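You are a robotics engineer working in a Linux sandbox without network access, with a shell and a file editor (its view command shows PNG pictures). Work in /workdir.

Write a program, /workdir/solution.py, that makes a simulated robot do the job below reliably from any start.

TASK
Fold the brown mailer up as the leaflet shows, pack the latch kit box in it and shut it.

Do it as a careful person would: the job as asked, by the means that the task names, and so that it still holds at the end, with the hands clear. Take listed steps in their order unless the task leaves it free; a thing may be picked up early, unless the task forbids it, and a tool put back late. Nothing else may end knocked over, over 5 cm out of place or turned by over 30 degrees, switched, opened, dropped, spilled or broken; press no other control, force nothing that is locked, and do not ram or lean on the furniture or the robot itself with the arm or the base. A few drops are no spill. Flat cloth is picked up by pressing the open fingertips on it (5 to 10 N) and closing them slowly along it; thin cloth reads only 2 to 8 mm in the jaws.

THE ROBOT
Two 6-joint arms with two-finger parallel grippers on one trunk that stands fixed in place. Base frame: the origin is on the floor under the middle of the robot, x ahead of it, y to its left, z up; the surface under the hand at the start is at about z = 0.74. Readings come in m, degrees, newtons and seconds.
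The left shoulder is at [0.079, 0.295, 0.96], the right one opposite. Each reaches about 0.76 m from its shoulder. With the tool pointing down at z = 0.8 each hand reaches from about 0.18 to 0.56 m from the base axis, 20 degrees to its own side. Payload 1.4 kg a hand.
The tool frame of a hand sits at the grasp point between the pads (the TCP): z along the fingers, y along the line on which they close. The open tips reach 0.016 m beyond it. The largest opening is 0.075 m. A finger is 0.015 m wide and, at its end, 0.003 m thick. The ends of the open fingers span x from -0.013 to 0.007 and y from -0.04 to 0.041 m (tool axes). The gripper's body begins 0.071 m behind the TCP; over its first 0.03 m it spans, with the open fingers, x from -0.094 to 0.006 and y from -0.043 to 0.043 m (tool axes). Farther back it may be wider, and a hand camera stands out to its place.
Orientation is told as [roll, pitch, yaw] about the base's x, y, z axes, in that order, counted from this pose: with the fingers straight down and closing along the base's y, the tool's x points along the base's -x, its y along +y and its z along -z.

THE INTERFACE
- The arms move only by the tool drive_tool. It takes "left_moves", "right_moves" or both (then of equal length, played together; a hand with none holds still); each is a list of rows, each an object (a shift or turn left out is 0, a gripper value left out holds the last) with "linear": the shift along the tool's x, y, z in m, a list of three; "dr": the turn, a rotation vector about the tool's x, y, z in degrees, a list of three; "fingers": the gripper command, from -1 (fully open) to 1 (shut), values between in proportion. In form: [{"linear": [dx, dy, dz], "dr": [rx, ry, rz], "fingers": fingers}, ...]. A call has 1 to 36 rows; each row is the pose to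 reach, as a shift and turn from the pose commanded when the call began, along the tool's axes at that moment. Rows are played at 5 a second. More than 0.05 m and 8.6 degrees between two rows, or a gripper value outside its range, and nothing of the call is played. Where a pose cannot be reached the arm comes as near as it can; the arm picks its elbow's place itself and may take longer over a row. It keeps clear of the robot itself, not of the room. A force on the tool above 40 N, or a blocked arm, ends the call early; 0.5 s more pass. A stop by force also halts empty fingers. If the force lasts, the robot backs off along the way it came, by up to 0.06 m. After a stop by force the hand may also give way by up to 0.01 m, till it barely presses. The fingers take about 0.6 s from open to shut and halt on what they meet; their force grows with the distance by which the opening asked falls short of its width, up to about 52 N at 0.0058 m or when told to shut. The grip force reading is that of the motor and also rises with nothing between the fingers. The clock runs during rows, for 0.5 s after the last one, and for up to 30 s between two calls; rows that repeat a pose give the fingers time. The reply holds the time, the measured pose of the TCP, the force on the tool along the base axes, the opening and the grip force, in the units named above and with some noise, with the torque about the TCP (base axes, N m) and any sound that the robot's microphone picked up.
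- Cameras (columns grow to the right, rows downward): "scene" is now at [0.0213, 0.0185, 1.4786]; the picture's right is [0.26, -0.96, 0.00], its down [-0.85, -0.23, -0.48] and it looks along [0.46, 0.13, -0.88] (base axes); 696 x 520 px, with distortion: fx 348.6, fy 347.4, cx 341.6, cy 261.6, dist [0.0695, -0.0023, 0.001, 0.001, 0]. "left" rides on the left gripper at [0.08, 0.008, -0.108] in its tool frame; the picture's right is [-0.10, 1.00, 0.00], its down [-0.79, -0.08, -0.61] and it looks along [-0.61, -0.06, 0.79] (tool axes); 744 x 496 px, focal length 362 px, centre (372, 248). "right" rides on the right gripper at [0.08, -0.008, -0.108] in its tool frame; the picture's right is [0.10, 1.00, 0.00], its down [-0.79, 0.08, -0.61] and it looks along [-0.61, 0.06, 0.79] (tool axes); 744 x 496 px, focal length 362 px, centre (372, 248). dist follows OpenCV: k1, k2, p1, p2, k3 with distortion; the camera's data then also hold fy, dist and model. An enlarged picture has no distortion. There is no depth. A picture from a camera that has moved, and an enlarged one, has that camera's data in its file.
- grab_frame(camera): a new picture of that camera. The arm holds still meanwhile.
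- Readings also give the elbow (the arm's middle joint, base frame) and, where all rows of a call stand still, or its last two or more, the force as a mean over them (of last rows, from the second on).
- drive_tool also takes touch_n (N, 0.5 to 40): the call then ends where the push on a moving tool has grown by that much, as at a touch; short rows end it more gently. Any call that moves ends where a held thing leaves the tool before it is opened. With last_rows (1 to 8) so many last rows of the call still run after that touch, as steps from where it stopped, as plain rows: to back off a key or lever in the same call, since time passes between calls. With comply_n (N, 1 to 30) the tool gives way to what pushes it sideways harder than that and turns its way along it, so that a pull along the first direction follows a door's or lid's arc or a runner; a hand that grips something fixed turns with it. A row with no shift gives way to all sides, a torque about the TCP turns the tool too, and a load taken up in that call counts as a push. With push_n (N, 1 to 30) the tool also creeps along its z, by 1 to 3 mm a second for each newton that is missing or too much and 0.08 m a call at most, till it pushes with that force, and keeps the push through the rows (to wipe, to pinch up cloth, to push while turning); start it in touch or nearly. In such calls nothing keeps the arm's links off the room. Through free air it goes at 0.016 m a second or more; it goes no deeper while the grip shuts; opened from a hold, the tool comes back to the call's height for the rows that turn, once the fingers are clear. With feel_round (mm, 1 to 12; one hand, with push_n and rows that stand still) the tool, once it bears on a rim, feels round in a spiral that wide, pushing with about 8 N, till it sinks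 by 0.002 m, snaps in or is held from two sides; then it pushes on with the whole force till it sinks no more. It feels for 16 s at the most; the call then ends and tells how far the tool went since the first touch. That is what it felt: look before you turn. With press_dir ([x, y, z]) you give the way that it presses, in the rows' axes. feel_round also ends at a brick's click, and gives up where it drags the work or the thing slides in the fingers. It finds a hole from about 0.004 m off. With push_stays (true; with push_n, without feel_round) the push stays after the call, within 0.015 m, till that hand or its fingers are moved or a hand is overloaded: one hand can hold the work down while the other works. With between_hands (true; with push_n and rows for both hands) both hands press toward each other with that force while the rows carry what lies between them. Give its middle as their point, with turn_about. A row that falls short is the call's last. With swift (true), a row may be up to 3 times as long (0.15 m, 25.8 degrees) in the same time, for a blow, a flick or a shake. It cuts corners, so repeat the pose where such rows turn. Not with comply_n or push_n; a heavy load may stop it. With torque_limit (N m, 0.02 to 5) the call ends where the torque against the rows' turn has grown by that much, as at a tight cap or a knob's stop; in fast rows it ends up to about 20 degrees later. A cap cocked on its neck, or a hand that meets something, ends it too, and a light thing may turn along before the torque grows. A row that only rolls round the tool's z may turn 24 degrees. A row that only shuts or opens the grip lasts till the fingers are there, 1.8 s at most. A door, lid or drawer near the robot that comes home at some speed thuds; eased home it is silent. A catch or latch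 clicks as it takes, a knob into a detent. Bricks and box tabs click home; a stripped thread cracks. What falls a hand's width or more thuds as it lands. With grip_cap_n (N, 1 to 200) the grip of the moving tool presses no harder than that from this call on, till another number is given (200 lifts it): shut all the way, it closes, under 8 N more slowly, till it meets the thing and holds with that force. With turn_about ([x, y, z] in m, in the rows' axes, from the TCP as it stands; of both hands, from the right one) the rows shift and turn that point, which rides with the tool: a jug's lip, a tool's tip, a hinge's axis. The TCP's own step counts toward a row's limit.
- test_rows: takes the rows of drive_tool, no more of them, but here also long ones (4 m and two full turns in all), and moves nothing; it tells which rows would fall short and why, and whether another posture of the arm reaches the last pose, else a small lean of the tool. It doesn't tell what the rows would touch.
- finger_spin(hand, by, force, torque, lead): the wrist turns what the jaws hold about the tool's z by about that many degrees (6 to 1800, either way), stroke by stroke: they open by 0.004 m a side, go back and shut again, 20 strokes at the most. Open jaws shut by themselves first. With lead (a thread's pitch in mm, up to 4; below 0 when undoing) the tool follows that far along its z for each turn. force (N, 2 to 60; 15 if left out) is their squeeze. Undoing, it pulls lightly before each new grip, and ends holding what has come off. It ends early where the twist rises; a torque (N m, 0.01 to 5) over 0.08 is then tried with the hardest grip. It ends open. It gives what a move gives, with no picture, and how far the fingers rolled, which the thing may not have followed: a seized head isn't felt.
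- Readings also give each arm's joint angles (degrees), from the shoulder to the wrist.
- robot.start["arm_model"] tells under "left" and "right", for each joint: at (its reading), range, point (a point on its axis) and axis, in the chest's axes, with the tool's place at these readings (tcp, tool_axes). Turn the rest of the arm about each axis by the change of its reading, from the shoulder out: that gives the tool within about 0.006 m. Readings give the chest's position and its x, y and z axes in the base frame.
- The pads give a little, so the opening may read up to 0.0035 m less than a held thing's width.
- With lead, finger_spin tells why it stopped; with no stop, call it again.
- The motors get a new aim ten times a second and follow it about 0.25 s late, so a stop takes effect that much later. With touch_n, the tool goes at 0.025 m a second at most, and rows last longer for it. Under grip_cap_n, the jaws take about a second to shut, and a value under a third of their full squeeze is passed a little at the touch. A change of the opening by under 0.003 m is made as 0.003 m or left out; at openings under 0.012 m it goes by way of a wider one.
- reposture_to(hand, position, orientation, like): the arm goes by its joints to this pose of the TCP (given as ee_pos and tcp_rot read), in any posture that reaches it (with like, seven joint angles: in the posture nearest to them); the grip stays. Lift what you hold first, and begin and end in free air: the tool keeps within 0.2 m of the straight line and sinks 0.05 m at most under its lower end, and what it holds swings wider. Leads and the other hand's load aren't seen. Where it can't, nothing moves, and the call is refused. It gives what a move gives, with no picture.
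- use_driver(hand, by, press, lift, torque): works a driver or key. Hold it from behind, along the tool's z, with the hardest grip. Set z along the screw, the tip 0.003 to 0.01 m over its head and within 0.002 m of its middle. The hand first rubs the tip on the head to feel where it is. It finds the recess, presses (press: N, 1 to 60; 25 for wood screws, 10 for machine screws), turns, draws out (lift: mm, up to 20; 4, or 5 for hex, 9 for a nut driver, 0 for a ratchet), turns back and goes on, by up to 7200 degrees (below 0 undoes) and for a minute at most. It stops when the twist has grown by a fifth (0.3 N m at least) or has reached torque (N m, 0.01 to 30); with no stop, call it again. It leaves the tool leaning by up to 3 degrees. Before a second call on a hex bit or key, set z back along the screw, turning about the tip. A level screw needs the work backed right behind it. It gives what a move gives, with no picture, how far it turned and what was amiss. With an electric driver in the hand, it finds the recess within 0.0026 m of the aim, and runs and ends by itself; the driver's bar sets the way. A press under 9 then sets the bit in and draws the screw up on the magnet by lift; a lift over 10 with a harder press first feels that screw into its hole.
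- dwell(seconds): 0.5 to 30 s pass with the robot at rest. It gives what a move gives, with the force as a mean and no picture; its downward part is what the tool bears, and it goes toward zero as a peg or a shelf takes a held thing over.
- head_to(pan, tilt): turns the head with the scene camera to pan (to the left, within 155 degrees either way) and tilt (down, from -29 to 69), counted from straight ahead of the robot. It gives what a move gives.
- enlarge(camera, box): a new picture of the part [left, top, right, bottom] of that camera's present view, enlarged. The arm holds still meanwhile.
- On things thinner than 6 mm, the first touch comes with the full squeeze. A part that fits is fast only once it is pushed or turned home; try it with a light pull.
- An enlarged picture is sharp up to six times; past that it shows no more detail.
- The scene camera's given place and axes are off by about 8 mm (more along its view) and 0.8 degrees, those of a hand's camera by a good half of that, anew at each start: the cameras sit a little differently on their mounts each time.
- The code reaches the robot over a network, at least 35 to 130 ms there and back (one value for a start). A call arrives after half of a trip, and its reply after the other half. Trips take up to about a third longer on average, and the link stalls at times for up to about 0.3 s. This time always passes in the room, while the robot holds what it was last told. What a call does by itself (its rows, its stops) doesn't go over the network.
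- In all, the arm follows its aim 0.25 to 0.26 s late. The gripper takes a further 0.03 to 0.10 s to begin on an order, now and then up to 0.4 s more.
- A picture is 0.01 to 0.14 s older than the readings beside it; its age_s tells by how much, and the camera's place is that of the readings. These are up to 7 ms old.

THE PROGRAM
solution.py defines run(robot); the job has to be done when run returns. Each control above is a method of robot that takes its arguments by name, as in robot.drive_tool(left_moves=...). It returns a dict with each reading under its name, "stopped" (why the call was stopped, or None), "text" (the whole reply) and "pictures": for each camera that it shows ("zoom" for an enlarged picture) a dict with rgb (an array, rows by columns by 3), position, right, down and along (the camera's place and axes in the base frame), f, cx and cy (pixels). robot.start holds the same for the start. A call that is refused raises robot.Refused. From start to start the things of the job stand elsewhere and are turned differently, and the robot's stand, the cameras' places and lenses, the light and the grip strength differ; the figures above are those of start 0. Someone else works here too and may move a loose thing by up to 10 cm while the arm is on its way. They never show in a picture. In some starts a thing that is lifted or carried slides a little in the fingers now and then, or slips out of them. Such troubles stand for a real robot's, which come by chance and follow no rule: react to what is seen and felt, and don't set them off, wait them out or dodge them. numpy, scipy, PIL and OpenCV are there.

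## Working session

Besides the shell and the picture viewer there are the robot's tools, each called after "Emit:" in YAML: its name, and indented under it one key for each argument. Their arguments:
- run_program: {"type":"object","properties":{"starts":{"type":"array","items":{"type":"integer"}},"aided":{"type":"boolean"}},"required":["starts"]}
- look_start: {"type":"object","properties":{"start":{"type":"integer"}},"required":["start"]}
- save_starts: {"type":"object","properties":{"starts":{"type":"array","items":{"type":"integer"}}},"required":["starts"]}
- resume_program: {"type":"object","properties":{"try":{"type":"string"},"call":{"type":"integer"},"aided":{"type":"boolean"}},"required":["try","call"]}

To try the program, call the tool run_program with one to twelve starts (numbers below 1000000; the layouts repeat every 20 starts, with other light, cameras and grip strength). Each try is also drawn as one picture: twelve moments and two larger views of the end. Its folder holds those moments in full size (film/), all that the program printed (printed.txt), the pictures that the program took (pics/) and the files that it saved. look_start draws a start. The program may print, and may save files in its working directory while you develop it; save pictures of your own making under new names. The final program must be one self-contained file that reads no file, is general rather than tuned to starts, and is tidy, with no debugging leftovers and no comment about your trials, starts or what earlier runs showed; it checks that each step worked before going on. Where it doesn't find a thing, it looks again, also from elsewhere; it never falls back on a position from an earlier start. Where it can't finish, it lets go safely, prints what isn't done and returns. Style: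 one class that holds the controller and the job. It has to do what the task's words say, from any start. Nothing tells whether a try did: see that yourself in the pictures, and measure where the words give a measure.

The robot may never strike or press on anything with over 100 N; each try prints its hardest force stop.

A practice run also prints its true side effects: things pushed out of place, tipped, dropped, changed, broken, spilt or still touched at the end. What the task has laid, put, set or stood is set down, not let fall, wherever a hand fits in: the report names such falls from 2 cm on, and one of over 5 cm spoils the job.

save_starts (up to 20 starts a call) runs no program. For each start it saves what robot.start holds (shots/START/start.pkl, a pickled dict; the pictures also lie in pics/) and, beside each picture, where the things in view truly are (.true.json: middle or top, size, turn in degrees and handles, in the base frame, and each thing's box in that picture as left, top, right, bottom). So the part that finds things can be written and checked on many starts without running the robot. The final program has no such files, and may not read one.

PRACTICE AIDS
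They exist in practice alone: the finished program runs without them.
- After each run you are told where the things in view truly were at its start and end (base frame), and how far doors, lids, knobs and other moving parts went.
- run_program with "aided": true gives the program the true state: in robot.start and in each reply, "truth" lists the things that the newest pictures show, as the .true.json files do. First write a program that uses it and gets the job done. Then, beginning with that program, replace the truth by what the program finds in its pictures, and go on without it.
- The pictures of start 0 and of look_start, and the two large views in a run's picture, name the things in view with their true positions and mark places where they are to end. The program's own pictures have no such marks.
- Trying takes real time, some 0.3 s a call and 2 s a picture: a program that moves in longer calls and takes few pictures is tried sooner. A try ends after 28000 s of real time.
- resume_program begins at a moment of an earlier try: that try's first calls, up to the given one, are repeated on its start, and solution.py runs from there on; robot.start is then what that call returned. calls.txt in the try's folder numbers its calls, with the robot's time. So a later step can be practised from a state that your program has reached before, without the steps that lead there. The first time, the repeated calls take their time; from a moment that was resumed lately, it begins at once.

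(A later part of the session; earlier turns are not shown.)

Emit:
run_program:
  starts: [54,59,60,61,62,63,64,65]
  aided: true

```text
start 54: the program ran to its end; ended at 929 s after 486 calls; force stops 0; side effects: none; picture: runs/093_start54/film.png
truly, at the start (base frame, m): brown mailer middle [0.351, 0.176, 0.741], turned -109.0 degrees; latch kit box middle [0.418, -0.141, 0.754], turned 0.0 degrees; brown mailer inside top [0.354, 0.175, 0.743], turned -109.0 degrees; brown mailer right inner wall middle [0.286, -0.007, 0.741], turned to 0.0 degrees (shut 90.0, open 0.0); brown mailer right wall top middle [0.298, 0.025, 0.741], turned to 0.0 degrees (shut 90.0, open 0.0); brown mailer right outer wall middle [0.309, 0.058, 0.741], turned to -0.0 degrees (shut 90.0, open 0.0); brown mailer right front ear middle [0.228, 0.096, 0.741], turned to -0.0 degrees (shut 90.0, open 0.0); brown mailer right back ear middle [0.396, 0.037, 0.741], turned to 0.0 degrees (shut 90.0, open 0.0); brown mailer left outer wall middle [0.392, 0.294, 0.741], turned to -0.0 degrees (shut 90.0, open 0.0); brown mailer left front ear middle [0.305, 0.315, 0.741], turned to -0.0 degrees (shut 90.0, open 0.0); brown mailer front wall middle [0.265, 0.206, 0.741], turned to 0.0 degrees (shut 90.0, open 0.0); brown mailer left wall top middle [0.403, 0.327, 0.741], turned to 0.0 degrees (shut 90.0, open 0.0); brown mailer left back ear middle [0.473, 0.256, 0.741], turned to 0.0 degrees (shut 90.0, open 0.0); brown mailer left inner wall middle [0.415, 0.359, 0.741], turned to 0.0 degrees (shut 90.0, open 0.0); brown mailer back wall middle [0.436, 0.146, 0.741], turned to -0.0 degrees (shut 90.0, open 0.0); brown mailer right lid wing middle [0.486, 0.017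, 0.741], turned to 0.0 degrees (shut 90.0, open 0.0)
truly, at the end (base frame, m): brown mailer middle [0.395, -0.006, 0.741], turned -93.0 degrees; brown mailer inside top [0.399, -0.006, 0.743], turned -93.0 degrees; brown mailer right wall top middle [0.391, -0.096, 0.805], turned to 89.4 degrees (shut 90.0, open 0.0); brown mailer right front ear middle [0.358, -0.094, 0.772], turned to 89.5 degrees (shut 90.0, open 0.0); brown mailer left wall top middle [0.399, 0.084, 0.805], turned to 89.9 degrees (shut 90.0, open 0.0); brown mailer left front ear middle [0.366, 0.086, 0.772], turned to 89.5 degrees (shut 90.0, open 0.0); brown mailer right outer wall middle [0.39, -0.099, 0.773], turned to 89.6 degrees (shut 90.0, open 0.0); brown mailer left outer wall middle [0.399, 0.088, 0.773], turned to 89.6 degrees (shut 90.0, open 0.0); brown mailer right inner wall middle [0.391, -0.092, 0.774], turned to 89.9 degrees (shut 90.0, open 0.0); brown mailer right lid wing middle [0.392, -0.087, 0.779], turned to 91.9 degrees (shut 90.0, open 0.0); brown mailer left inner wall middle [0.399, 0.08, 0.774], turned to 89.4 degrees (shut 90.0, open 0.0); brown mailer left lid wing middle [0.399, 0.076, 0.779], turned to 89.0 degrees (shut 90.0, open 0.0); ice chest middle [0.467, -0.78, 0.828], turned -90.0 degrees; brown mailer right back ear middle [0.423, -0.097, 0.771], turned to 89.5 degrees (shut 90.0, open 0.0); brown mailer left back ear middle [0.431, 0.083, 0.771], turned to 89.5 degrees (shut 90.0, open 0.0)
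truly, parts that move: brown mailer right inner wall turns from 90 (shut) to 0 (open) degrees: 0 at the start, 0 to 108.9 on the way, 89.9 at the end; brown mailer right wall top turns from 90 (shut) to 0 (open) degrees: 0 at the start, -1 to 98.9 on the way, 89.4 at the end; brown mailer right outer wall turns from 90 (shut) to 0 (open) degrees: -0 at the start, -0.1 to 90.4 on the way, 89.6 at the end; brown mailer right front ear turns from 90 (shut) to 0 (open) degrees: -0 at the start, -14.6 to 142.2 on the way, 89.5 at the end; brown mailer right back ear turns from 90 (shut) to 0 (open) degrees: 0 at the start, -5.6 to 153 on the way, 89.5 at the end; brown mailer left outer wall turns from 90 (shut) to 0 (open) degrees: -0 at the start, -0.7 to 90.7 on the way, 89.6 at the end; brown mailer left front ear turns from 90 (shut) to 0 (open) degrees: -0 at the start, -14.6 to 145.4 on the way, 89.5 at the end; brown mailer front wall turns from 90 (shut) to 0 (open) degrees: 0 at the start, 0 to 141.9 on the way, 89.4 at the end
The mailer is folded, packed and shut.

start 59: the program ran to its end; ended at 1005 s after 528 calls; force stops 0; side effects: none; picture: runs/093_start59/film.png
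truly, at the start (base frame, m): brown mailer middle [0.359, 0.238, 0.741], turned -71.0 degrees; latch kit box middle [0.369, -0.063, 0.754], turned 115.0 degrees; brown mailer inside top [0.363, 0.24, 0.743], turned -71.0 degrees; brown mailer left wall top middle [0.308, 0.39, 0.741], turned to 0.0 degrees (shut 90.0, open 0.0); brown mailer left outer wall middle [0.319, 0.357, 0.741], turned to -0.0 degrees (shut 90.0, open 0.0); brown mailer left inner wall middle [0.297, 0.422, 0.741], turned to 0.0 degrees (shut 90.0, open 0.0); brown mailer left back ear middle [0.406, 0.377, 0.741], turned to 0.0 degrees (shut 90.0, open 0.0); brown mailer left front ear middle [0.237, 0.32, 0.741], turned to -0.0 degrees (shut 90.0, open 0.0); brown mailer left lid wing middle [0.496, 0.396, 0.741], turned to 0.0 degrees (shut 90.0, open 0.0); brown mailer back wall middle [0.445, 0.268, 0.741], turned to -0.0 degrees (shut 90.0, open 0.0); brown mailer front wall middle [0.274, 0.21, 0.741], turned to 0.0 degrees (shut 90.0, open 0.0); brown mailer lid middle [0.529, 0.296, 0.741], turned to -0.0 degrees (shut 90.0, open 0.0); brown mailer right back ear middle [0.481, 0.157, 0.741], turned to 0.0 degrees (shut 90.0, open 0.0); brown mailer right outer wall middle [0.399, 0.12, 0.741], turned to -0.0 degrees (shut 90.0, open 0.0); ice chest middle [0.467, -0.68, 0.828], turned -90.0 degrees; brown mailer tuck flap middle [0.61, 0.323, 0.741], turned to -0.0 degrees (shut 90.0, open 0.0)
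truly, at the end (base frame, m): brown mailer middle [0.417, -0.004, 0.741], turned -90.0 degrees; brown mailer inside top [0.421, -0.004, 0.743], turned -90.0 degrees; ice chest middle [0.467, -0.68, 0.828], turned -90.0 degrees; brown mailer right wall top middle [0.417, -0.094, 0.805], turned to 88.8 degrees (shut 90.0, open 0.0); brown mailer right front ear middle [0.384, -0.094, 0.772], turned to 89.5 degrees (shut 90.0, open 0.0); brown mailer left wall top middle [0.418, 0.086, 0.805], turned to 89.5 degrees (shut 90.0, open 0.0); brown mailer left front ear middle [0.384, 0.086, 0.772], turned to 89.5 degrees (shut 90.0, open 0.0); brown mailer right outer wall middle [0.417, -0.097, 0.773], turned to 89.6 degrees (shut 90.0, open 0.0); brown mailer right inner wall middle [0.417, -0.09, 0.774], turned to 90.5 degrees (shut 90.0, open 0.0); brown mailer left outer wall middle [0.418, 0.09, 0.773], turned to 89.6 degrees (shut 90.0, open 0.0); brown mailer right lid wing middle [0.418, -0.086, 0.779], turned to 89.1 degrees (shut 90.0, open 0.0); brown mailer left inner wall middle [0.418, 0.083, 0.774], turned to 89.8 degrees (shut 90.0, open 0.0); brown mailer left lid wing middle [0.418, 0.078, 0.779], turned to 89.2 degrees (shut 90.0, open 0.0); brown mailer right back ear middle [0.449, -0.094, 0.771], turned to 89.5 degrees (shut 90.0, open 0.0)
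truly, parts that move: brown mailer left wall top turns from 90 (shut) to 0 (open) degrees: 0 at the start, 0 to 92.7 on the way, 89.5 at the end; brown mailer left outer wall turns from 90 (shut) to 0 (open) degrees: -0 at the start, -0.2 to 90.6 on the way, 89.6 at the end; brown mailer left inner wall turns from 90 (shut) to 0 (open) degrees: 0 at the start, -0.1 to 101.2 on the way, 89.8 at the end; brown mailer left back ear turns from 90 (shut) to 0 (open) degrees: 0 at the start, -5.2 to 144.2 on the way, 89.5 at the end; brown mailer left front ear turns from 90 (shut) to 0 (open) degrees: -0 at the start, -18.8 to 143 on the way, 89.5 at the end; brown mailer left lid wing turns from 90 (shut) to 0 (open) degrees: 0 at the start, 0 to 149.4 on the way, 89.2 at the end; brown mailer back wall turns from 90 (shut) to 0 (open) degrees: -0 at the start, -0.1 to 109.1 on the way, 91 at the end; brown mailer front wall turns from 90 (shut) to 0 (open) degrees: 0 at the start, 0 to 143.1 on the way, 89.4 at the end
An attempt to pack the kit box was cut short: the mailer is not as expected
retry 11 pack the kit box
retry 11 pack the kit box
The mailer is folded, packed and shut.

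start 60: the program ran to its end; ended at 987 s after 515 calls; force stops 0; side effects: none; picture: runs/093_start60/film.png
truly, at the start (base frame, m): brown mailer middle [0.375, 0.164, 0.741], turned -127.0 degrees; latch kit box middle [0.454, -0.119, 0.754], turned -2.0 degrees; brown mailer inside top [0.379, 0.162, 0.743], turned -127.0 degrees; brown mailer left front ear middle [0.373, 0.311, 0.741], turned to -0.0 degrees (shut 90.0, open 0.0); brown mailer front wall middle [0.303, 0.218, 0.741], turned to 0.0 degrees (shut 90.0, open 0.0); brown mailer left outer wall middle [0.45, 0.264, 0.741], turned to -0.0 degrees (shut 90.0, open 0.0); brown mailer left wall top middle [0.471, 0.292, 0.741], turned to 0.0 degrees (shut 90.0, open 0.0); brown mailer left inner wall middle [0.491, 0.32, 0.741], turned to 0.0 degrees (shut 90.0, open 0.0); brown mailer right front ear middle [0.234, 0.124, 0.741], turned to -0.0 degrees (shut 90.0, open 0.0); brown mailer left back ear middle [0.516, 0.204, 0.741], turned to 0.0 degrees (shut 90.0, open 0.0); brown mailer back wall middle [0.448, 0.11, 0.741], turned to -0.0 degrees (shut 90.0, open 0.0); brown mailer right outer wall middle [0.301, 0.064, 0.741], turned to -0.0 degrees (shut 90.0, open 0.0); brown mailer right wall top middle [0.28, 0.036, 0.741], turned to 0.0 degrees (shut 90.0, open 0.0); brown mailer right back ear middle [0.378, 0.018, 0.741], turned to 0.0 degrees (shut 90.0, open 0.0); brown mailer right inner wall middle [0.259, 0.008, 0.741], turned to 0.0 degrees (shut 90.0, open 0.0); brown mailer left lid wing middle [0.583, 0.141, 0.741], turned to 0.0 degrees (shut 90.0, open 0.0)
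truly, at the end (base frame, m): brown mailer middle [0.422, 0.0, 0.741], turned -90.0 degrees; brown mailer inside top [0.426, 0.0, 0.743], turned -90.0 degrees; ice chest middle [0.517, -0.73, 0.828], turned -90.0 degrees; brown mailer right wall top middle [0.421, -0.09, 0.805], turned to 90.3 degrees (shut 90.0, open 0.0); brown mailer right front ear middle [0.388, -0.09, 0.772], turned to 89.5 degrees (shut 90.0, open 0.0); brown mailer left wall top middle [0.422, 0.091, 0.805], turned to 90.1 degrees (shut 90.0, open 0.0); brown mailer left front ear middle [0.389, 0.091, 0.772], turned to 89.5 degrees (shut 90.0, open 0.0); brown mailer right outer wall middle [0.421, -0.093, 0.773], turned to 89.6 degrees (shut 90.0, open 0.0); brown mailer left outer wall middle [0.422, 0.094, 0.773], turned to 89.6 degrees (shut 90.0, open 0.0); brown mailer right inner wall middle [0.421, -0.086, 0.773], turned to 89.0 degrees (shut 90.0, open 0.0); brown mailer right lid wing middle [0.422, -0.082, 0.779], turned to 89.1 degrees (shut 90.0, open 0.0); brown mailer left inner wall middle [0.422, 0.087, 0.774], turned to 89.3 degrees (shut 90.0, open 0.0); brown mailer left lid wing middle [0.423, 0.082, 0.779], turned to 91.1 degrees (shut 90.0, open 0.0); brown mailer right back ear middle [0.453, -0.09, 0.771], turned to 89.5 degrees (shut 90.0, open 0.0)
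truly, parts that move: brown mailer left front ear turns from 90 (shut) to 0 (open) degrees: -0 at the start, -17 to 147.8 on the way, 89.5 at the end; brown mailer front wall turns from 90 (shut) to 0 (open) degrees: 0 at the start, 0 to 142.5 on the way, 89.3 at the end; brown mailer left outer wall turns from 90 (shut) to 0 (open) degrees: -0 at the start, -0.5 to 90.6 on the way, 89.6 at the end; brown mailer left wall top turns from 90 (shut) to 0 (open) degrees: 0 at the start, 0 to 95.4 on the way, 90.1 at the end; brown mailer left inner wall turns from 90 (shut) to 0 (open) degrees: 0 at the start, -0.1 to 110.1 on the way, 89.3 at the end; brown mailer right front ear turns from 90 (shut) to 0 (open) degrees: -0 at the start, -17 to 145.7 on the way, 89.5 at the end; brown mailer left back ear turns from 90 (shut) to 0 (open) degrees: 0 at the start, -4.7 to 141.6 on the way, 89.5 at the end; brown mailer back wall turns from 90 (shut) to 0 (open) degrees: -0 at the start, -0 to 111.4 on the way, 90.9 at the end
An attempt to pack the kit box was cut short: FORCED
retry 11 pack the kit box
The mailer is folded, packed and shut.

start 61: the program ran to its end; ended at 1029 s after 531 calls; force stops 0; side effects: none; picture: runs/093_start61/film.png
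truly, at the start (base frame, m): brown mailer middle [0.339, 0.136, 0.741], turned -118.0 degrees; latch kit box middle [0.332, -0.182, 0.754], turned 139.0 degrees; brown mailer inside top [0.343, 0.134, 0.743], turned -118.0 degrees; brown mailer right back ear middle [0.363, -0.008, 0.741], turned to 0.0 degrees (shut 90.0, open 0.0); brown mailer left outer wall middle [0.398, 0.246, 0.741], turned to -0.0 degrees (shut 90.0, open 0.0); brown mailer right inner wall middle [0.247, -0.035, 0.741], turned to 0.0 degrees (shut 90.0, open 0.0); brown mailer front wall middle [0.26, 0.179, 0.741], turned to 0.0 degrees (shut 90.0, open 0.0); brown mailer right wall top middle [0.263, -0.005, 0.741], turned to 0.0 degrees (shut 90.0, open 0.0); brown mailer left front ear middle [0.316, 0.281, 0.741], turned to -0.0 degrees (shut 90.0, open 0.0); brown mailer back wall middle [0.419, 0.093, 0.741], turned to -0.0 degrees (shut 90.0, open 0.0); brown mailer right outer wall middle [0.28, 0.026, 0.741], turned to -0.0 degrees (shut 90.0, open 0.0); brown mailer left wall top middle [0.415, 0.277, 0.741], turned to 0.0 degrees (shut 90.0, open 0.0); brown mailer left back ear middle [0.473, 0.196, 0.741], turned to 0.0 degrees (shut 90.0, open 0.0); brown mailer right lid wing middle [0.448, -0.042, 0.741], turned to 0.0 degrees (shut 90.0, open 0.0); brown mailer left inner wall middle [0.431, 0.307, 0.741], turned to 0.0 degrees (shut 90.0, open 0.0); brown mailer right front ear middle [0.206, 0.076, 0.741], turned to -0.0 degrees (shut 90.0, open 0.0)
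truly, at the end (base frame, m): brown mailer middle [0.402, 0.004, 0.741], turned -91.0 degrees; brown mailer inside top [0.406, 0.004, 0.743], turned -91.0 degrees; brown mailer right wall top middle [0.401, -0.086, 0.805], turned to 88.2 degrees (shut 90.0, open 0.0); brown mailer left wall top middle [0.403, 0.094, 0.805], turned to 87.3 degrees (shut 90.0, open 0.0); brown mailer right front ear middle [0.367, -0.086, 0.772], turned to 89.5 degrees (shut 90.0, open 0.0); brown mailer left front ear middle [0.37, 0.095, 0.772], turned to 89.5 degrees (shut 90.0, open 0.0); brown mailer right outer wall middle [0.4, -0.089, 0.773], turned to 89.6 degrees (shut 90.0, open 0.0); brown mailer left outer wall middle [0.403, 0.098, 0.773], turned to 89.6 degrees (shut 90.0, open 0.0); brown mailer right inner wall middle [0.401, -0.082, 0.774], turned to 91.2 degrees (shut 90.0, open 0.0); brown mailer right lid wing middle [0.401, -0.078, 0.779], turned to 89.1 degrees (shut 90.0, open 0.0); brown mailer left inner wall middle [0.403, 0.091, 0.774], turned to 92.0 degrees (shut 90.0, open 0.0); brown mailer left lid wing middle [0.403, 0.087, 0.779], turned to 89.1 degrees (shut 90.0, open 0.0); brown mailer right back ear middle [0.433, -0.086, 0.771], turned to 89.5 degrees (shut 90.0, open 0.0)
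truly, parts that move: brown mailer right back ear turns from 90 (shut) to 0 (open) degrees: 0 at the start, -5.1 to 146.4 on the way, 89.5 at the end; brown mailer left outer wall turns from 90 (shut) to 0 (open) degrees: -0 at the start, -0.5 to 90.7 on the way, 89.6 at the end; brown mailer right inner wall turns from 90 (shut) to 0 (open) degrees: 0 at the start, 0 to 109.1 on the way, 91.2 at the end; brown mailer front wall turns from 90 (shut) to 0 (open) degrees: 0 at the start, 0 to 142 on the way, 89.2 at the end; brown mailer right wall top turns from 90 (shut) to 0 (open) degrees: 0 at the start, -1 to 98.2 on the way, 88.2 at the end; brown mailer left front ear turns from 90 (shut) to 0 (open) degrees: -0 at the start, -14.9 to 144.6 on the way, 89.5 at the end; brown mailer back wall turns from 90 (shut) to 0 (open) degrees: -0 at the start, -0.2 to 109 on the way, 91.2 at the end; brown mailer right outer wall turns from 90 (shut) to 0 (open) degrees: -0 at the start, -0 to 90.4 on the way, 89.6 at the end
An attempt to pack the kit box was cut short: FORCED
retry 11 pack the kit box
The mailer is folded, packed and shut.

start 62: the program ran to its end; ended at 1011 s after 527 calls; force stops 1, the hardest at 40 N; side effects: none; picture: runs/093_start62/film.png
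truly, at the start (base frame, m): brown mailer middle [0.313, 0.126, 0.741], turned -106.0 degrees; latch kit box middle [0.363, -0.219, 0.754], turned -92.0 degrees; brown mailer inside top [0.317, 0.125, 0.743], turned -106.0 degrees; brown mailer right inner wall middle [0.258, -0.06, 0.741], turned to 0.0 degrees (shut 90.0, open 0.0); brown mailer left outer wall middle [0.348, 0.246, 0.741], turned to -0.0 degrees (shut 90.0, open 0.0); brown mailer right wall top middle [0.268, -0.028, 0.741], turned to 0.0 degrees (shut 90.0, open 0.0); brown mailer left wall top middle [0.358, 0.279, 0.741], turned to 0.0 degrees (shut 90.0, open 0.0); brown mailer left front ear middle [0.26, 0.262, 0.741], turned to -0.0 degrees (shut 90.0, open 0.0); brown mailer right outer wall middle [0.278, 0.006, 0.741], turned to -0.0 degrees (shut 90.0, open 0.0); brown mailer left inner wall middle [0.367, 0.312, 0.741], turned to 0.0 degrees (shut 90.0, open 0.0); brown mailer left back ear middle [0.431, 0.212, 0.741], turned to 0.0 degrees (shut 90.0, open 0.0); brown mailer right back ear middle [0.366, -0.011, 0.741], turned to 0.0 degrees (shut 90.0, open 0.0); brown mailer front wall middle [0.226, 0.151, 0.741], turned to 0.0 degrees (shut 90.0, open 0.0); brown mailer right front ear middle [0.195, 0.039, 0.741], turned to -0.0 degrees (shut 90.0, open 0.0); brown mailer back wall middle [0.4, 0.1, 0.741], turned to -0.0 degrees (shut 90.0, open 0.0); brown mailer left lid wing middle [0.515, 0.176, 0.741], turned to 0.0 degrees (shut 90.0, open 0.0)
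truly, at the end (base frame, m): brown mailer middle [0.41, 0.006, 0.741], turned -90.0 degrees; brown mailer inside top [0.414, 0.006, 0.743], turned -90.0 degrees; brown mailer left wall top middle [0.41, 0.096, 0.805], turned to 89.8 degrees (shut 90.0, open 0.0); brown mailer right wall top middle [0.409, -0.084, 0.805], turned to 88.3 degrees (shut 90.0, open 0.0); brown mailer left front ear middle [0.377, 0.096, 0.772], turned to 89.5 degrees (shut 90.0, open 0.0); brown mailer right front ear middle [0.376, -0.084, 0.772], turned to 89.5 degrees (shut 90.0, open 0.0); brown mailer left outer wall middle [0.41, 0.1, 0.773], turned to 89.6 degrees (shut 90.0, open 0.0); brown mailer right outer wall middle [0.409, -0.088, 0.773], turned to 89.6 degrees (shut 90.0, open 0.0); brown mailer left inner wall middle [0.41, 0.092, 0.774], turned to 89.6 degrees (shut 90.0, open 0.0); brown mailer left lid wing middle [0.411, 0.088, 0.779], turned to 89.1 degrees (shut 90.0, open 0.0); brown mailer right inner wall middle [0.409, -0.08, 0.774], turned to 91.0 degrees (shut 90.0, open 0.0); brown mailer right lid wing middle [0.41, -0.076, 0.779], turned to 89.1 degrees (shut 90.0, open 0.0); brown mailer left back ear middle [0.442, 0.096, 0.771], turned to 89.5 degrees (shut 90.0, open 0.0)
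truly, parts that move: brown mailer right inner wall turns from 90 (shut) to 0 (open) degrees: 0 at the start, 0 to 109.5 on the way, 91 at the end; brown mailer left outer wall turns from 90 (shut) to 0 (open) degrees: -0 at the start, -0.5 to 90.6 on the way, 89.6 at the end; brown mailer right wall top turns from 90 (shut) to 0 (open) degrees: 0 at the start, -1 to 98.3 on the way, 88.3 at the end; brown mailer left wall top turns from 90 (shut) to 0 (open) degrees: 0 at the start, 0 to 90.8 on the way, 89.8 at the end; brown mailer left front ear turns from 90 (shut) to 0 (open) degrees: -0 at the start, -17.7 to 145.7 on the way, 89.5 at the end; brown mailer right outer wall turns from 90 (shut) to 0 (open) degrees: -0 at the start, -0.1 to 90.4 on the way, 89.6 at the end; brown mailer left inner wall turns from 90 (shut) to 0 (open) degrees: 0 at the start, 0 to 101.2 on the way, 89.6 at the end; brown mailer left back ear turns from 90 (shut) to 0 (open) degrees: 0 at the start, -5.4 to 139.9 on the way, 89.5 at the end
An attempt to raise the front wall was cut short: stopped in row 7 (right hand): the force on the tool passed its limit at 40 N (the readings are from after the stop); the commanded pose is now the measured one
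retry 3 raise the front wall
An attempt to pack the kit box was cut short: FORCED
retry 11 pack the kit box
The mailer is folded, packed and shut.

start 63: the program ran to its end; ended at 757 s after 403 calls; force stops 0; side effects: none; picture: runs/093_start63/film.png
truly, at the start (base frame, m): brown mailer middle [0.416, 0.082, 0.741], turned -129.0 degrees; latch kit box middle [0.387, -0.187, 0.754], turned 91.0 degrees; brown mailer inside top [0.419, 0.079, 0.743], turned -129.0 degrees; brown mailer front wall middle [0.346, 0.139, 0.741], turned to 0.0 degrees (shut 90.0, open 0.0); brown mailer right front ear middle [0.274, 0.048, 0.741], turned to -0.0 degrees (shut 90.0, open 0.0); brown mailer right outer wall middle [0.337, -0.015, 0.741], turned to -0.0 degrees (shut 90.0, open 0.0); brown mailer left front ear middle [0.421, 0.228, 0.741], turned to -0.0 degrees (shut 90.0, open 0.0); brown mailer right wall top middle [0.315, -0.042, 0.741], turned to 0.0 degrees (shut 90.0, open 0.0); brown mailer left outer wall middle [0.495, 0.179, 0.741], turned to -0.0 degrees (shut 90.0, open 0.0); brown mailer right inner wall middle [0.293, -0.069, 0.741], turned to 0.0 degrees (shut 90.0, open 0.0); brown mailer back wall middle [0.487, 0.024, 0.741], turned to -0.0 degrees (shut 90.0, open 0.0); brown mailer right back ear middle [0.412, -0.065, 0.741], turned to 0.0 degrees (shut 90.0, open 0.0); brown mailer left wall top middle [0.517, 0.206, 0.741], turned to 0.0 degrees (shut 90.0, open 0.0); brown mailer left back ear middle [0.559, 0.115, 0.741], turned to 0.0 degrees (shut 90.0, open 0.0); brown mailer left inner wall middle [0.539, 0.232, 0.741], turned to 0.0 degrees (shut 90.0, open 0.0); brown mailer lid middle [0.555, -0.032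, 0.741], turned to -0.0 degrees (shut 90.0, open 0.0)
truly, at the end (base frame, m): brown mailer middle [0.381, 0.02, 0.741], turned -89.0 degrees; latch kit box middle [0.384, 0.021, 0.757], turned 91.0 degrees; brown mailer inside top [0.385, 0.02, 0.743], turned -89.0 degrees; brown mailer left lid wing middle [0.436, 0.126, 0.863], turned to 9.3 degrees (shut 90.0, open 0.0); brown mailer left wall top middle [0.379, 0.11, 0.805], turned to 89.2 degrees (shut 90.0, open 0.0); brown mailer left front ear middle [0.346, 0.109, 0.772], turned to 89.5 degrees (shut 90.0, open 0.0); brown mailer left outer wall middle [0.379, 0.113, 0.773], turned to 89.6 degrees (shut 90.0, open 0.0); brown mailer left inner wall middle [0.379, 0.106, 0.774], turned to 90.2 degrees (shut 90.0, open 0.0); brown mailer left back ear middle [0.412, 0.111, 0.772], turned to 89.5 degrees (shut 90.0, open 0.0); brown mailer right lid wing middle [0.444, -0.084, 0.863], turned to 0.9 degrees (shut 90.0, open 0.0); brown mailer right wall top middle [0.384, -0.07, 0.804], turned to 90.5 degrees (shut 90.0, open 0.0); ice chest middle [0.467, -0.78, 0.828], turned -90.0 degrees; brown mailer right front ear middle [0.35, -0.071, 0.772], turned to 89.5 degrees (shut 90.0, open 0.0); brown mailer right outer wall middle [0.384, -0.074, 0.773], turned to 89.6 degrees (shut 90.0, open 0.0); brown mailer right inner wall middle [0.383, -0.067, 0.773], turned to 88.8 degrees (shut 90.0, open 0.0)
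truly, parts that move: brown mailer front wall turns from 90 (shut) to 0 (open) degrees: 0 at the start, 0 to 142.8 on the way, 89.3 at the end; brown mailer right front ear turns from 90 (shut) to 0 (open) degrees: -0 at the start, -18 to 145.5 on the way, 89.5 at the end; brown mailer right outer wall turns from 90 (shut) to 0 (open) degrees: -0 at the start, -0 to 90.4 on the way, 89.6 at the end; brown mailer left front ear turns from 90 (shut) to 0 (open) degrees: -0 at the start, -18 to 147.2 on the way, 89.5 at the end; brown mailer right wall top turns from 90 (shut) to 0 (open) degrees: 0 at the start, -1 to 98.1 on the way, 90.5 at the end; brown mailer left outer wall turns from 90 (shut) to 0 (open) degrees: -0 at the start, -0.3 to 90.6 on the way, 89.6 at the end; brown mailer right inner wall turns from 90 (shut) to 0 (open) degrees: 0 at the start, -0.1 to 104.4 on the way, 88.8 at the end; brown mailer back wall turns from 90 (shut) to 0 (open) degrees: -0 at the start, -0.1 to 108.8 on the way, 89.4 at the end
Stopped: The numpy boolean negative, the `-` operator, is not supported, use the `~` operator or the logical_not function instead.. Not done: fold the lid's right wing, fold the lid's left wing, fold the tuck flap, shut the lid.

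start 64: the program ran to its end; ended at 865 s after 492 calls; force stops 2, the hardest at 40 N; side effects: none; picture: runs/093_start64/film.png
truly, at the start (base frame, m): brown mailer middle [0.409, 0.23, 0.741], turned -115.0 degrees; latch kit box middle [0.471, -0.062, 0.754], turned -18.0 degrees; brown mailer inside top [0.412, 0.228, 0.743], turned -115.0 degrees; brown mailer front wall middle [0.327, 0.267, 0.741], turned to 0.0 degrees (shut 90.0, open 0.0); brown mailer left front ear middle [0.377, 0.372, 0.741], turned to -0.0 degrees (shut 90.0, open 0.0); brown mailer right front ear middle [0.279, 0.162, 0.741], turned to -0.0 degrees (shut 90.0, open 0.0); brown mailer left outer wall middle [0.461, 0.343, 0.741], turned to -0.0 degrees (shut 90.0, open 0.0); brown mailer right outer wall middle [0.356, 0.116, 0.741], turned to -0.0 degrees (shut 90.0, open 0.0); brown mailer back wall middle [0.491, 0.191, 0.741], turned to -0.0 degrees (shut 90.0, open 0.0); brown mailer left wall top middle [0.476, 0.375, 0.741], turned to 0.0 degrees (shut 90.0, open 0.0); brown mailer right wall top middle [0.341, 0.085, 0.741], turned to 0.0 degrees (shut 90.0, open 0.0); brown mailer left back ear middle [0.538, 0.298, 0.741], turned to 0.0 degrees (shut 90.0, open 0.0); brown mailer right back ear middle [0.441, 0.087, 0.741], turned to 0.0 degrees (shut 90.0, open 0.0); brown mailer left inner wall middle [0.49, 0.406, 0.741], turned to 0.0 degrees (shut 90.0, open 0.0); brown mailer right inner wall middle [0.327, 0.053, 0.741], turned to 0.0 degrees (shut 90.0, open 0.0); brown mailer lid middle [0.571, 0.154, 0.741], turned to -0.0 degrees (shut 90.0, open 0.0)
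truly, at the end (base frame, m): brown mailer middle [0.354, 0.105, 0.8], turned -103.0 degrees; latch kit box middle [0.539, -0.228, 0.754], turned 59.0 degrees; brown mailer inside top [0.356, 0.105, 0.797], turned -103.0 degrees; brown mailer left front ear middle [0.405, 0.186, 0.834], turned to 89.5 degrees (shut 90.0, open 0.0); brown mailer left outer wall middle [0.407, 0.189, 0.801], turned to 89.6 degrees (shut 90.0, open 0.0); brown mailer left inner wall middle [0.406, 0.182, 0.801], turned to 90.7 degrees (shut 90.0, open 0.0); brown mailer left back ear middle [0.404, 0.186, 0.768], turned to 89.5 degrees (shut 90.0, open 0.0); brown mailer left wall top middle [0.437, 0.179, 0.801], turned to 88.6 degrees (shut 90.0, open 0.0); brown mailer front wall middle [0.385, 0.098, 0.86], turned to 89.4 degrees (shut 90.0, open 0.0); brown mailer left lid wing middle [0.496, 0.18, 0.745], turned to 8.8 degrees (shut 90.0, open 0.0); ice chest middle [0.517, -0.73, 0.828], turned -90.0 degrees; brown mailer back wall middle [0.385, 0.098, 0.741], turned to 90.0 degrees (shut 90.0, open 0.0)
truly, parts that move: brown mailer front wall turns from 90 (shut) to 0 (open) degrees: 0 at the start, 0 to 142.3 on the way, 89.4 at the end; brown mailer left front ear turns from 90 (shut) to 0 (open) degrees: -0 at the start, -16.5 to 145.1 on the way, 89.5 at the end; brown mailer right front ear turns from 90 (shut) to 0 (open) degrees: -0 at the start, -16.5 to 142.5 on the way, 89.5 at the end; brown mailer left outer wall turns from 90 (shut) to 0 (open) degrees: -0 at the start, -0.4 to 90.7 on the way, 89.6 at the end; brown mailer right outer wall turns from 90 (shut) to 0 (open) degrees: -0 at the start, -0.1 to 90.4 on the way, 89.6 at the end; brown mailer back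 wall turns from 90 (shut) to 0 (open) degrees: -0 at the start, -0 to 108.7 on the way, 90 at the end; brown mailer left wall top turns from 90 (shut) to 0 (open) degrees: 0 at the start, 0 to 91.5 on the way, 88.6 at the end; brown mailer right wall top turns from 90 (shut) to 0 (open) degrees: 0 at the start, -1 to 98.2 on the way, 90.8 at the end
An attempt to raise the front wall was cut short: stopped in row 1 (right hand): the force on the tool passed its limit at 40 N (the readings are from after the stop); the commanded pose is now the measured one
retry 3 raise the front wall
An attempt to raise the front wall was cut short: stopped in row 1 (right hand): the force on the tool passed its limit at 40 N (the readings are from after the stop); the commanded pose is now the measured one
retry 3 raise the front wall
An attempt to pack the kit box was cut short: stopped in row 11 (right hand): the held thing left the tool; the commanded pose is now the measured one
retry 11 pack the kit box
An attempt to pack the kit box was cut short: the mailer is not as expected
Stopped: the mailer was lost from sight. Not done: pack the kit box, fold the lid's right wing, fold the lid's left wing, fold the tuck flap, shut the lid.

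start 65: the program ran to its end; ended at 982 s after 502 calls; force stops 0; side effects: none; picture: runs/093_start65/film.png
truly, at the start (base frame, m): brown mailer middle [0.37, 0.253, 0.741], turned -64.0 degrees; latch kit box middle [0.516, -0.066, 0.754], turned -153.0 degrees; brown mailer inside top [0.374, 0.255, 0.743], turned -64.0 degrees; brown mailer left outer wall middle [0.315, 0.365, 0.741], turned to -0.0 degrees (shut 90.0, open 0.0); brown mailer left wall top middle [0.299, 0.396, 0.741], turned to 0.0 degrees (shut 90.0, open 0.0); brown mailer left inner wall middle [0.284, 0.427, 0.741], turned to 0.0 degrees (shut 90.0, open 0.0); brown mailer left back ear middle [0.398, 0.397, 0.741], turned to 0.0 degrees (shut 90.0, open 0.0); brown mailer left front ear middle [0.239, 0.317, 0.741], turned to -0.0 degrees (shut 90.0, open 0.0); brown mailer back wall middle [0.451, 0.293, 0.741], turned to -0.0 degrees (shut 90.0, open 0.0); brown mailer front wall middle [0.29, 0.213, 0.741], turned to 0.0 degrees (shut 90.0, open 0.0); brown mailer left lid wing middle [0.485, 0.427, 0.741], turned to 0.0 degrees (shut 90.0, open 0.0); brown mailer lid middle [0.531, 0.333, 0.741], turned to -0.0 degrees (shut 90.0, open 0.0); brown mailer right outer wall middle [0.426, 0.141, 0.741], turned to -0.0 degrees (shut 90.0, open 0.0); brown mailer right back ear middle [0.502, 0.189, 0.741], turned to 0.0 degrees (shut 90.0, open 0.0); brown mailer right front ear middle [0.342, 0.109, 0.741], turned to -0.0 degrees (shut 90.0, open 0.0); brown mailer right wall top middle [0.442, 0.11, 0.741], turned to 0.0 degrees (shut 90.0, open 0.0)
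truly, at the end (base frame, m): brown mailer middle [0.398, -0.001, 0.741], turned -93.0 degrees; latch kit box middle [0.402, -0.002, 0.757], turned -93.0 degrees; brown mailer inside top [0.402, -0.002, 0.743], turned -93.0 degrees; brown mailer right wall top middle [0.393, -0.091, 0.805], turned to 89.6 degrees (shut 90.0, open 0.0); brown mailer right front ear middle [0.36, -0.09, 0.772], turned to 89.5 degrees (shut 90.0, open 0.0); brown mailer left wall top middle [0.402, 0.089, 0.805], turned to 90.3 degrees (shut 90.0, open 0.0); brown mailer left front ear middle [0.369, 0.09, 0.772], turned to 89.5 degrees (shut 90.0, open 0.0); brown mailer right outer wall middle [0.393, -0.095, 0.773], turned to 89.6 degrees (shut 90.0, open 0.0); ice chest middle [0.517, -0.73, 0.828], turned -90.0 degrees; brown mailer right inner wall middle [0.394, -0.088, 0.774], turned to 89.8 degrees (shut 90.0, open 0.0); brown mailer left outer wall middle [0.402, 0.092, 0.773], turned to 89.6 degrees (shut 90.0, open 0.0); brown mailer right lid wing middle [0.395, -0.084, 0.779], turned to 89.5 degrees (shut 90.0, open 0.0); brown mailer left inner wall middle [0.402, 0.085, 0.773], turned to 89.0 degrees (shut 90.0, open 0.0); brown mailer left lid wing middle [0.403, 0.081, 0.779], turned to 89.0 degrees (shut 90.0, open 0.0); brown mailer right back ear middle [0.426, -0.093, 0.771], turned to 89.5 degrees (shut 90.0, open 0.0)
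truly, parts that move: brown mailer left outer wall turns from 90 (shut) to 0 (open) degrees: -0 at the start, -0.6 to 90.5 on the way, 89.6 at the end; brown mailer left wall top turns from 90 (shut) to 0 (open) degrees: 0 at the start, 0 to 91 on the way, 90.3 at the end; brown mailer left inner wall turns from 90 (shut) to 0 (open) degrees: 0 at the start, -0.1 to 100.5 on the way, 89 at the end; brown mailer left back ear turns from 90 (shut) to 0 (open) degrees: 0 at the start, -6 to 139.8 on the way, 89.5 at the end; brown mailer left front ear turns from 90 (shut) to 0 (open) degrees: -0 at the start, -18.5 to 149.2 on the way, 89.5 at the end; brown mailer back wall turns from 90 (shut) to 0 (open) degrees: -0 at the start, -0.2 to 108.9 on the way, 90.9 at the end; brown mailer front wall turns from 90 (shut) to 0 (open) degrees: 0 at the start, 0 to 143 on the way, 89.4 at the end; brown mailer left lid wing turns from 90 (shut) to 0 (open) degrees: 0 at the start, 0 to 145.9 on the way, 89 at the end
An attempt to set the kit box aside was cut short: a finger came down on the kit box
retry 1 set the kit box aside
The mailer is folded, packed and shut.
```

```bash
cd /workdir; for s in 54 59 64; do echo "##### $s"; sed -n '/=== 11 /,/=== 12 /p' runs/093_start$s/log.txt | cut -c1-230; done
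```

```text
##### 54
=== 11 call 358 t 679 real 1761: pack the kit box
  measure 0.94 at [425.5  34.8 -92.2] err [0.  0.1 0.3] eLF=80/90 eLB=81/90
kit [ 549.1 -225.6   58.8] ([0.542, -0.233, 0.754], 58.0, 0)
hover [ 549.5 -225.5   58.6] ([0.542, -0.233, 0.754], 58.0, 0) [ 0. -0.]
[gripped] F=89 wL=8.7 | 1 0 y0.0 | r:264 126 4 F(1 -2 1) o50
KIT lift (array([261.2, 127.4,  29. ]), 'yaw 58 tilt 0', [0.755, 0.784]) hand [263.1 126.9  18.5] gap 49.8 box [ 0.4 -0.5  0. ]
  measure 0.93 at [425.5  34.9 -92.2] err [-0.3  0.7 -0.1] eRF=84/90 eLB=82/90
KIT c0 (array([257. , -24.8,  35. ]), 'yaw 87 tilt 10', [0.757, 0.793]) hand [260.8 -17.2  24.7] gap 49.8 box [ 0.2 -0.7  0.2]
KIT c1 (array([168. , -25.2,  97. ]), 'yaw 87 tilt 10', [0.818, 0.855]) hand [172.8 -18.9  86.2] gap 49.8 box [ 0.2 -0.7  0.2]
KIT c2 (array([ 87.8, -21.2,  98. ]), 'yaw 87 tilt 10', [0.82, 0.857]) hand [ 92.7 -16.   87.6] gap 49.8 box [ 0.2 -0.7  0.2]
KIT c3 (array([  4.7, -19.4,  96. ]), 'yaw 87 tilt 10', [0.817, 0.854]) hand [  9.5 -14.5  85.3] gap 49.8 box [ 0.4 -0.6  0.1]
KIT c4 (array([ -1.6, -11.6,  77. ]), 'yaw 87 tilt 11', [0.798, 0.837]) hand [ 2.8 -7.6 66.9] gap 49.8 box [ 0.4 -0.6  0.1]
KIT c5 (array([ 2.2, -6.4, 28. ]), 'yaw 87 tilt 10', [0.749, 0.786]) hand [ 6.6 -1.2 17.5] gap 49.8 box [ 0.4 -0.6  0.1]
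[down]  | -0 -3 y1.0 | r:6 -0 10 F(-1 0 2) o58
KIT down (array([ 2.1, -5.4, 17. ]), 'yaw 87 tilt 0', [0.743, 0.771]) hand [ 6.2 -0.1 10.4] gap 57.8 box [-3.1  0.6  1. ]
  measure 0.96 at [422.   36.3 -91.2] err [-0.5  0.7 -0. ] eLF=81/90 eLB=81/90
=== 12 call 401 t 732 real 1894: fold the lid's right wing
##### 59
=== 11 call 367 t 702 real 1839: pack the kit box
  measure 0.88 at [416.9  29.2 -89.6] err [ 0.1 -0.5  0. ] tL=85/90 eLF=83/90 eLB=83/90 eRF=84/90
kit [ 553.5 -229.4   59.9] ([0.562, -0.231, 0.754], 60.0, 0)
hover [ 554.2 -229.2   59.6] ([0.562, -0.231, 0.754], 60.0, 0) [ 1.5 -1.3]
[gripped] F=89 wL=8.9 | -0 -0 y-0.0 | r:267 128 6 F(-1 4 3) o50
KIT lift (array([259.2, 143.3,  14. ]), 'yaw 60 tilt 0', [0.74, 0.768]) hand [266.2 128.1  19.5] gap 49.7 box [-0.1  0.1 -0. ]
  measure 0.89 at [416.9  29.2 -89.6] err [ 0.1 -0.1 -0. ] eRB=83/90 iR=96/89 eRF=83/90 eLB=82/90 tL=86/90
KIT c0 (array([257.2,  -6.5,  19. ]), 'yaw 90 tilt 9', [0.742, 0.777]) hand [263.9 -16.2  24.9] gap 49.7 box [-0.2  0.1  0.1]
KIT c1 (array([165.2,  -9.9,  83. ]), 'yaw 90 tilt 9', [0.805, 0.841]) hand [171.6 -19.5  88.4] gap 49.7 box [-0.2  0.1  0.1]
KIT c2 (array([86.2, -7.4, 84. ]), 'yaw 90 tilt 9', [0.806, 0.842]) hand [ 93.2 -16.4  89.2] gap 49.7 box [ 14.4  52.3 -10.8]
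KIT c3 (array([ 5.2, -4.9, 84. ]), 'yaw 90 tilt 9', [0.805, 0.842]) hand [ 12.4 -13.7  88.8] gap 49.7 box [ 15.1  53.3 -10.9]
KIT c4 (array([ 4.2, -2.9, 83. ]), 'yaw 90 tilt 9', [0.804, 0.842]) hand [ 10.2 -12.2  87. ] gap 49.7 box [ 15.4  53.4 -10.6]
KIT c5 (array([-4.7, 13.2, 51. ]), 'yaw 80 tilt 42', [0.743, 0.84]) hand [-5.2  4.  53.2] gap 49.7 box [ 21.7  40.6 -13.6]
[down] tR=89 | -39 9 y-14.7 | r:7 3 17 F(0 1 1) o58
KIT down (array([-7.7, 13.2, 17. ]), 'yaw 82 tilt 0', [0.743, 0.771]) hand [ 6.9  3.5 17.4] gap 57.7 box [  8.2  38.7 -13.9]
  measure 0.41 at [ 415.2   33.  -101.9] err [ -6.8 -34.2  -0.2] eLF=83/90 eLB=83/90
SETBACK the mailer is not as expected ['pack', 'locate']
[at setback]  | -38 5 y-12.0 |
  measure 0.52 at [ 415.8   35.4 -101.8] err [ -6.3 -31.8  -0.2] eLF=83/90 oL=55/90 wL=-4/9 iL=28/89 eLB=82/90
  measure 0.92 at [ 422.4   66.6 -101.9] err [ 0.4 -0.6 -0.3] eLF=81/90 eLB=82/90
--- retry call 419
  measure 0.92 at [ 422.4   66.6 -101.9] err [ 0.4 -0.6 -0.2] eLF=80/90 eLB=82/90
[lid] B=90 wL=4.5 | -1 -1 y0.0 | l:63 61 114 F(-1 -1 -1) o2
  measure 0.91 at [ 422.3   67.6 -101.8] err [ 0.4 -0.4 -0. ] eLB=81/90 eLF=79/90 eRB=98/90
  measure 0.95 at [381.3  23.6 -90.1] err [ 0.4 -0.1  0.1] eLB=81/90 eLF=83/90 eRB=99/90
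[steady]  | -0 -0 y-0.1 | l:64 59 111 F(-1 -2 7) o2
[slid]  | -0 -1 y-0.2 | r:1 1 32 F(1 -0 -0) o44
KIT slid (array([ 6.6, 12.7, 17. ]), 'yaw 93 tilt 0', [0.743, 0.771]) hand [ 0.8  1.1 32.5] gap 44.2 box [-0.6  0.4 -0.1]
--- retry call 439
  measure 0.97 at [381.3  24.3 -90.2] err [ 0.2 -0.  -0.3] eLF=83/90 eLB=83/90 eRF=84/90 iR=97/90
=== 12 call 445 t 810 real 2140: fold the lid's right wing
##### 64
=== 11 call 399 t 743 real 1945: pack the kit box
  measure 0.96 at [382.   18.4 -89.6] err [ 0.2 -0.5  0.1] eLB=82/90 tR=85/91 eRF=83/90
[steady] lid=2.9 | 0 2 y-0.1 UP3 t4 | l:66 65 115 F(3 -3 9) o2 r:176 2 111 F(-0 0 -1) o22
  measure 0.97 at [388.7  15.8 -89.6] err [-0.1 -0.1  0.1] eLF=83/90 eLB=83/90 tR=86/91 eRF=82/90
kit [ 548.1 -231.9   59.1] ([0.537, -0.235, 0.754], 59.0, 0)
hover [ 548.3 -231.6   59.1] ([0.537, -0.235, 0.754], 59.0, 0) [ 0. -0.]
[gripped] lid=-0.8 wL=8.8 | 0 0 y-0.2 | r:255 152 3 F(-1 0 0) o50
KIT lift (array([250.9, 143.4,  25. ]), 'yaw 59 tilt 1', [0.751, 0.78]) hand [255.  149.3  13.7] gap 49.7 box [ 0.2 -0.1 -0.2]
  measure 0.97 at [388.7  16.1 -89.6] err [-0.2  0.3  0.2] eRB=83/90 tR=86/91 eRF=83/90 eLB=83/90 iL=96/91
   STOPPED call 422 stopped in row 11 (right hand): the held thing left the tool; the commanded pose is now th ['stops so far: 2, the hardest at 40 N']
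   call 422 heard thud
SETBACK stopped in row 11 (right hand): the held thing left the tool; the commanded pose is now the measured one ['pack', 'carry', 'carry_kit', 'move', 'play']
[at setback]  | -1 0 y-0.1 | r:125 -15 124 F(0 -0 0) o26
  measure 0.97 at [388.8  17.6 -89.7] err [-0.   0.4  0. ] tL=81/89 eLF=83/90 iL=97/91 eLB=82/90 tR=83/91 eRF=82/90 iR=94/89
  measure 0.97 at [388.7  17.3 -89.7] err [-0.   0.1  0. ] tL=81/89 eLF=83/90 iL=96/91 eLB=82/90 eRF=83/90 iR=99/89
kit [ 390.4 -132.4   95.2] ([0.377, -0.133, 0.754], 95.0, 0)
hover [ 385.  -131.    94.8] ([0.377, -0.133, 0.754], 95.0, 0) [ 0. -0.]
[gripped]  | -83 2 y-11.6 UP58 t90 | r:159 -1 5 F(0 0 0) o50
KIT lift (array([150.2, -13.7,  29. ]), 'yaw 95 tilt 0', [0.754, 0.783]) hand [160.7  -2.7  18.5] gap 49.7 box [-6.1 83.4 -1.3]
KIT lift (array([279.2, -16.5,  46. ]), 'yaw 95 tilt 1', [0.772, 0.801]) hand [287.6  -3.6  37.7] gap 49.7 box [ -2.9  84.5 -13.4]
KIT lift (array([246.2, 148.7,  20. ]), 'yaw 59 tilt 0', [0.746, 0.775]) hand [252.3 153.5  10.9] gap 49.7 box [-12.3  84.4  -6.2]
--- retry call 462
  measure 0.18 at [ 382.8   29.7 -102.1] err [ -2.2 -73.3  11.4] eLF=83/90 iL=96/91 eLB=82/90 tL=81/89 F=20/89 B=97/90
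SETBACK the mailer is not as expected ['pack', 'locate']
[at setback]  | -86 -3 y-23.8 UP58 t90 |
  measure 0.36 at [ 411.8   51.4 -103. ] err [ 26.8 -51.6  10.5] eLF=83/90 iL=96/91 eLB=82/90 tL=81/89 F=67/89 wL=4/9 B=100/90
  measure 0.32 at [ 410.9   47.7 -103. ] err [ 25.8 -55.3  10.5] eLF=83/90 iL=96/91 eLB=82/90 tL=81/89 F=67/89 wL=4/9 B=100/90
  measure 0.33 at [ 401.2   55.1 -101.6] err [ 16.1 -47.9  11.9] eLF=83/90 oL=108/90 iL=96/91 eLB=82/90 tL=81/89 F=70/89 wL=-8/9 B=98/90
  measure 0.16 at [382.4  48.8 -99.4] err [ -2.6 -54.3  14.1] eLF=83/90 iL=96/91 eLB=82/90 tL=81/89 wL=92/9 B=94/90
  measure 0.34 at [ 410.6   52.9 -102.5] err [ 25.6 -50.1  11. ] eLF=83/90 iL=96/91 eLB=82/90 tL=81/89 F=70/89 wL=84/9 B=97/90
[end] B=90 F=89 eLB=90 eLF=90 iL=91 oL=90 tL=89 wL=8.8 | -86 -3 y-23.8 UP58 t90 |
```

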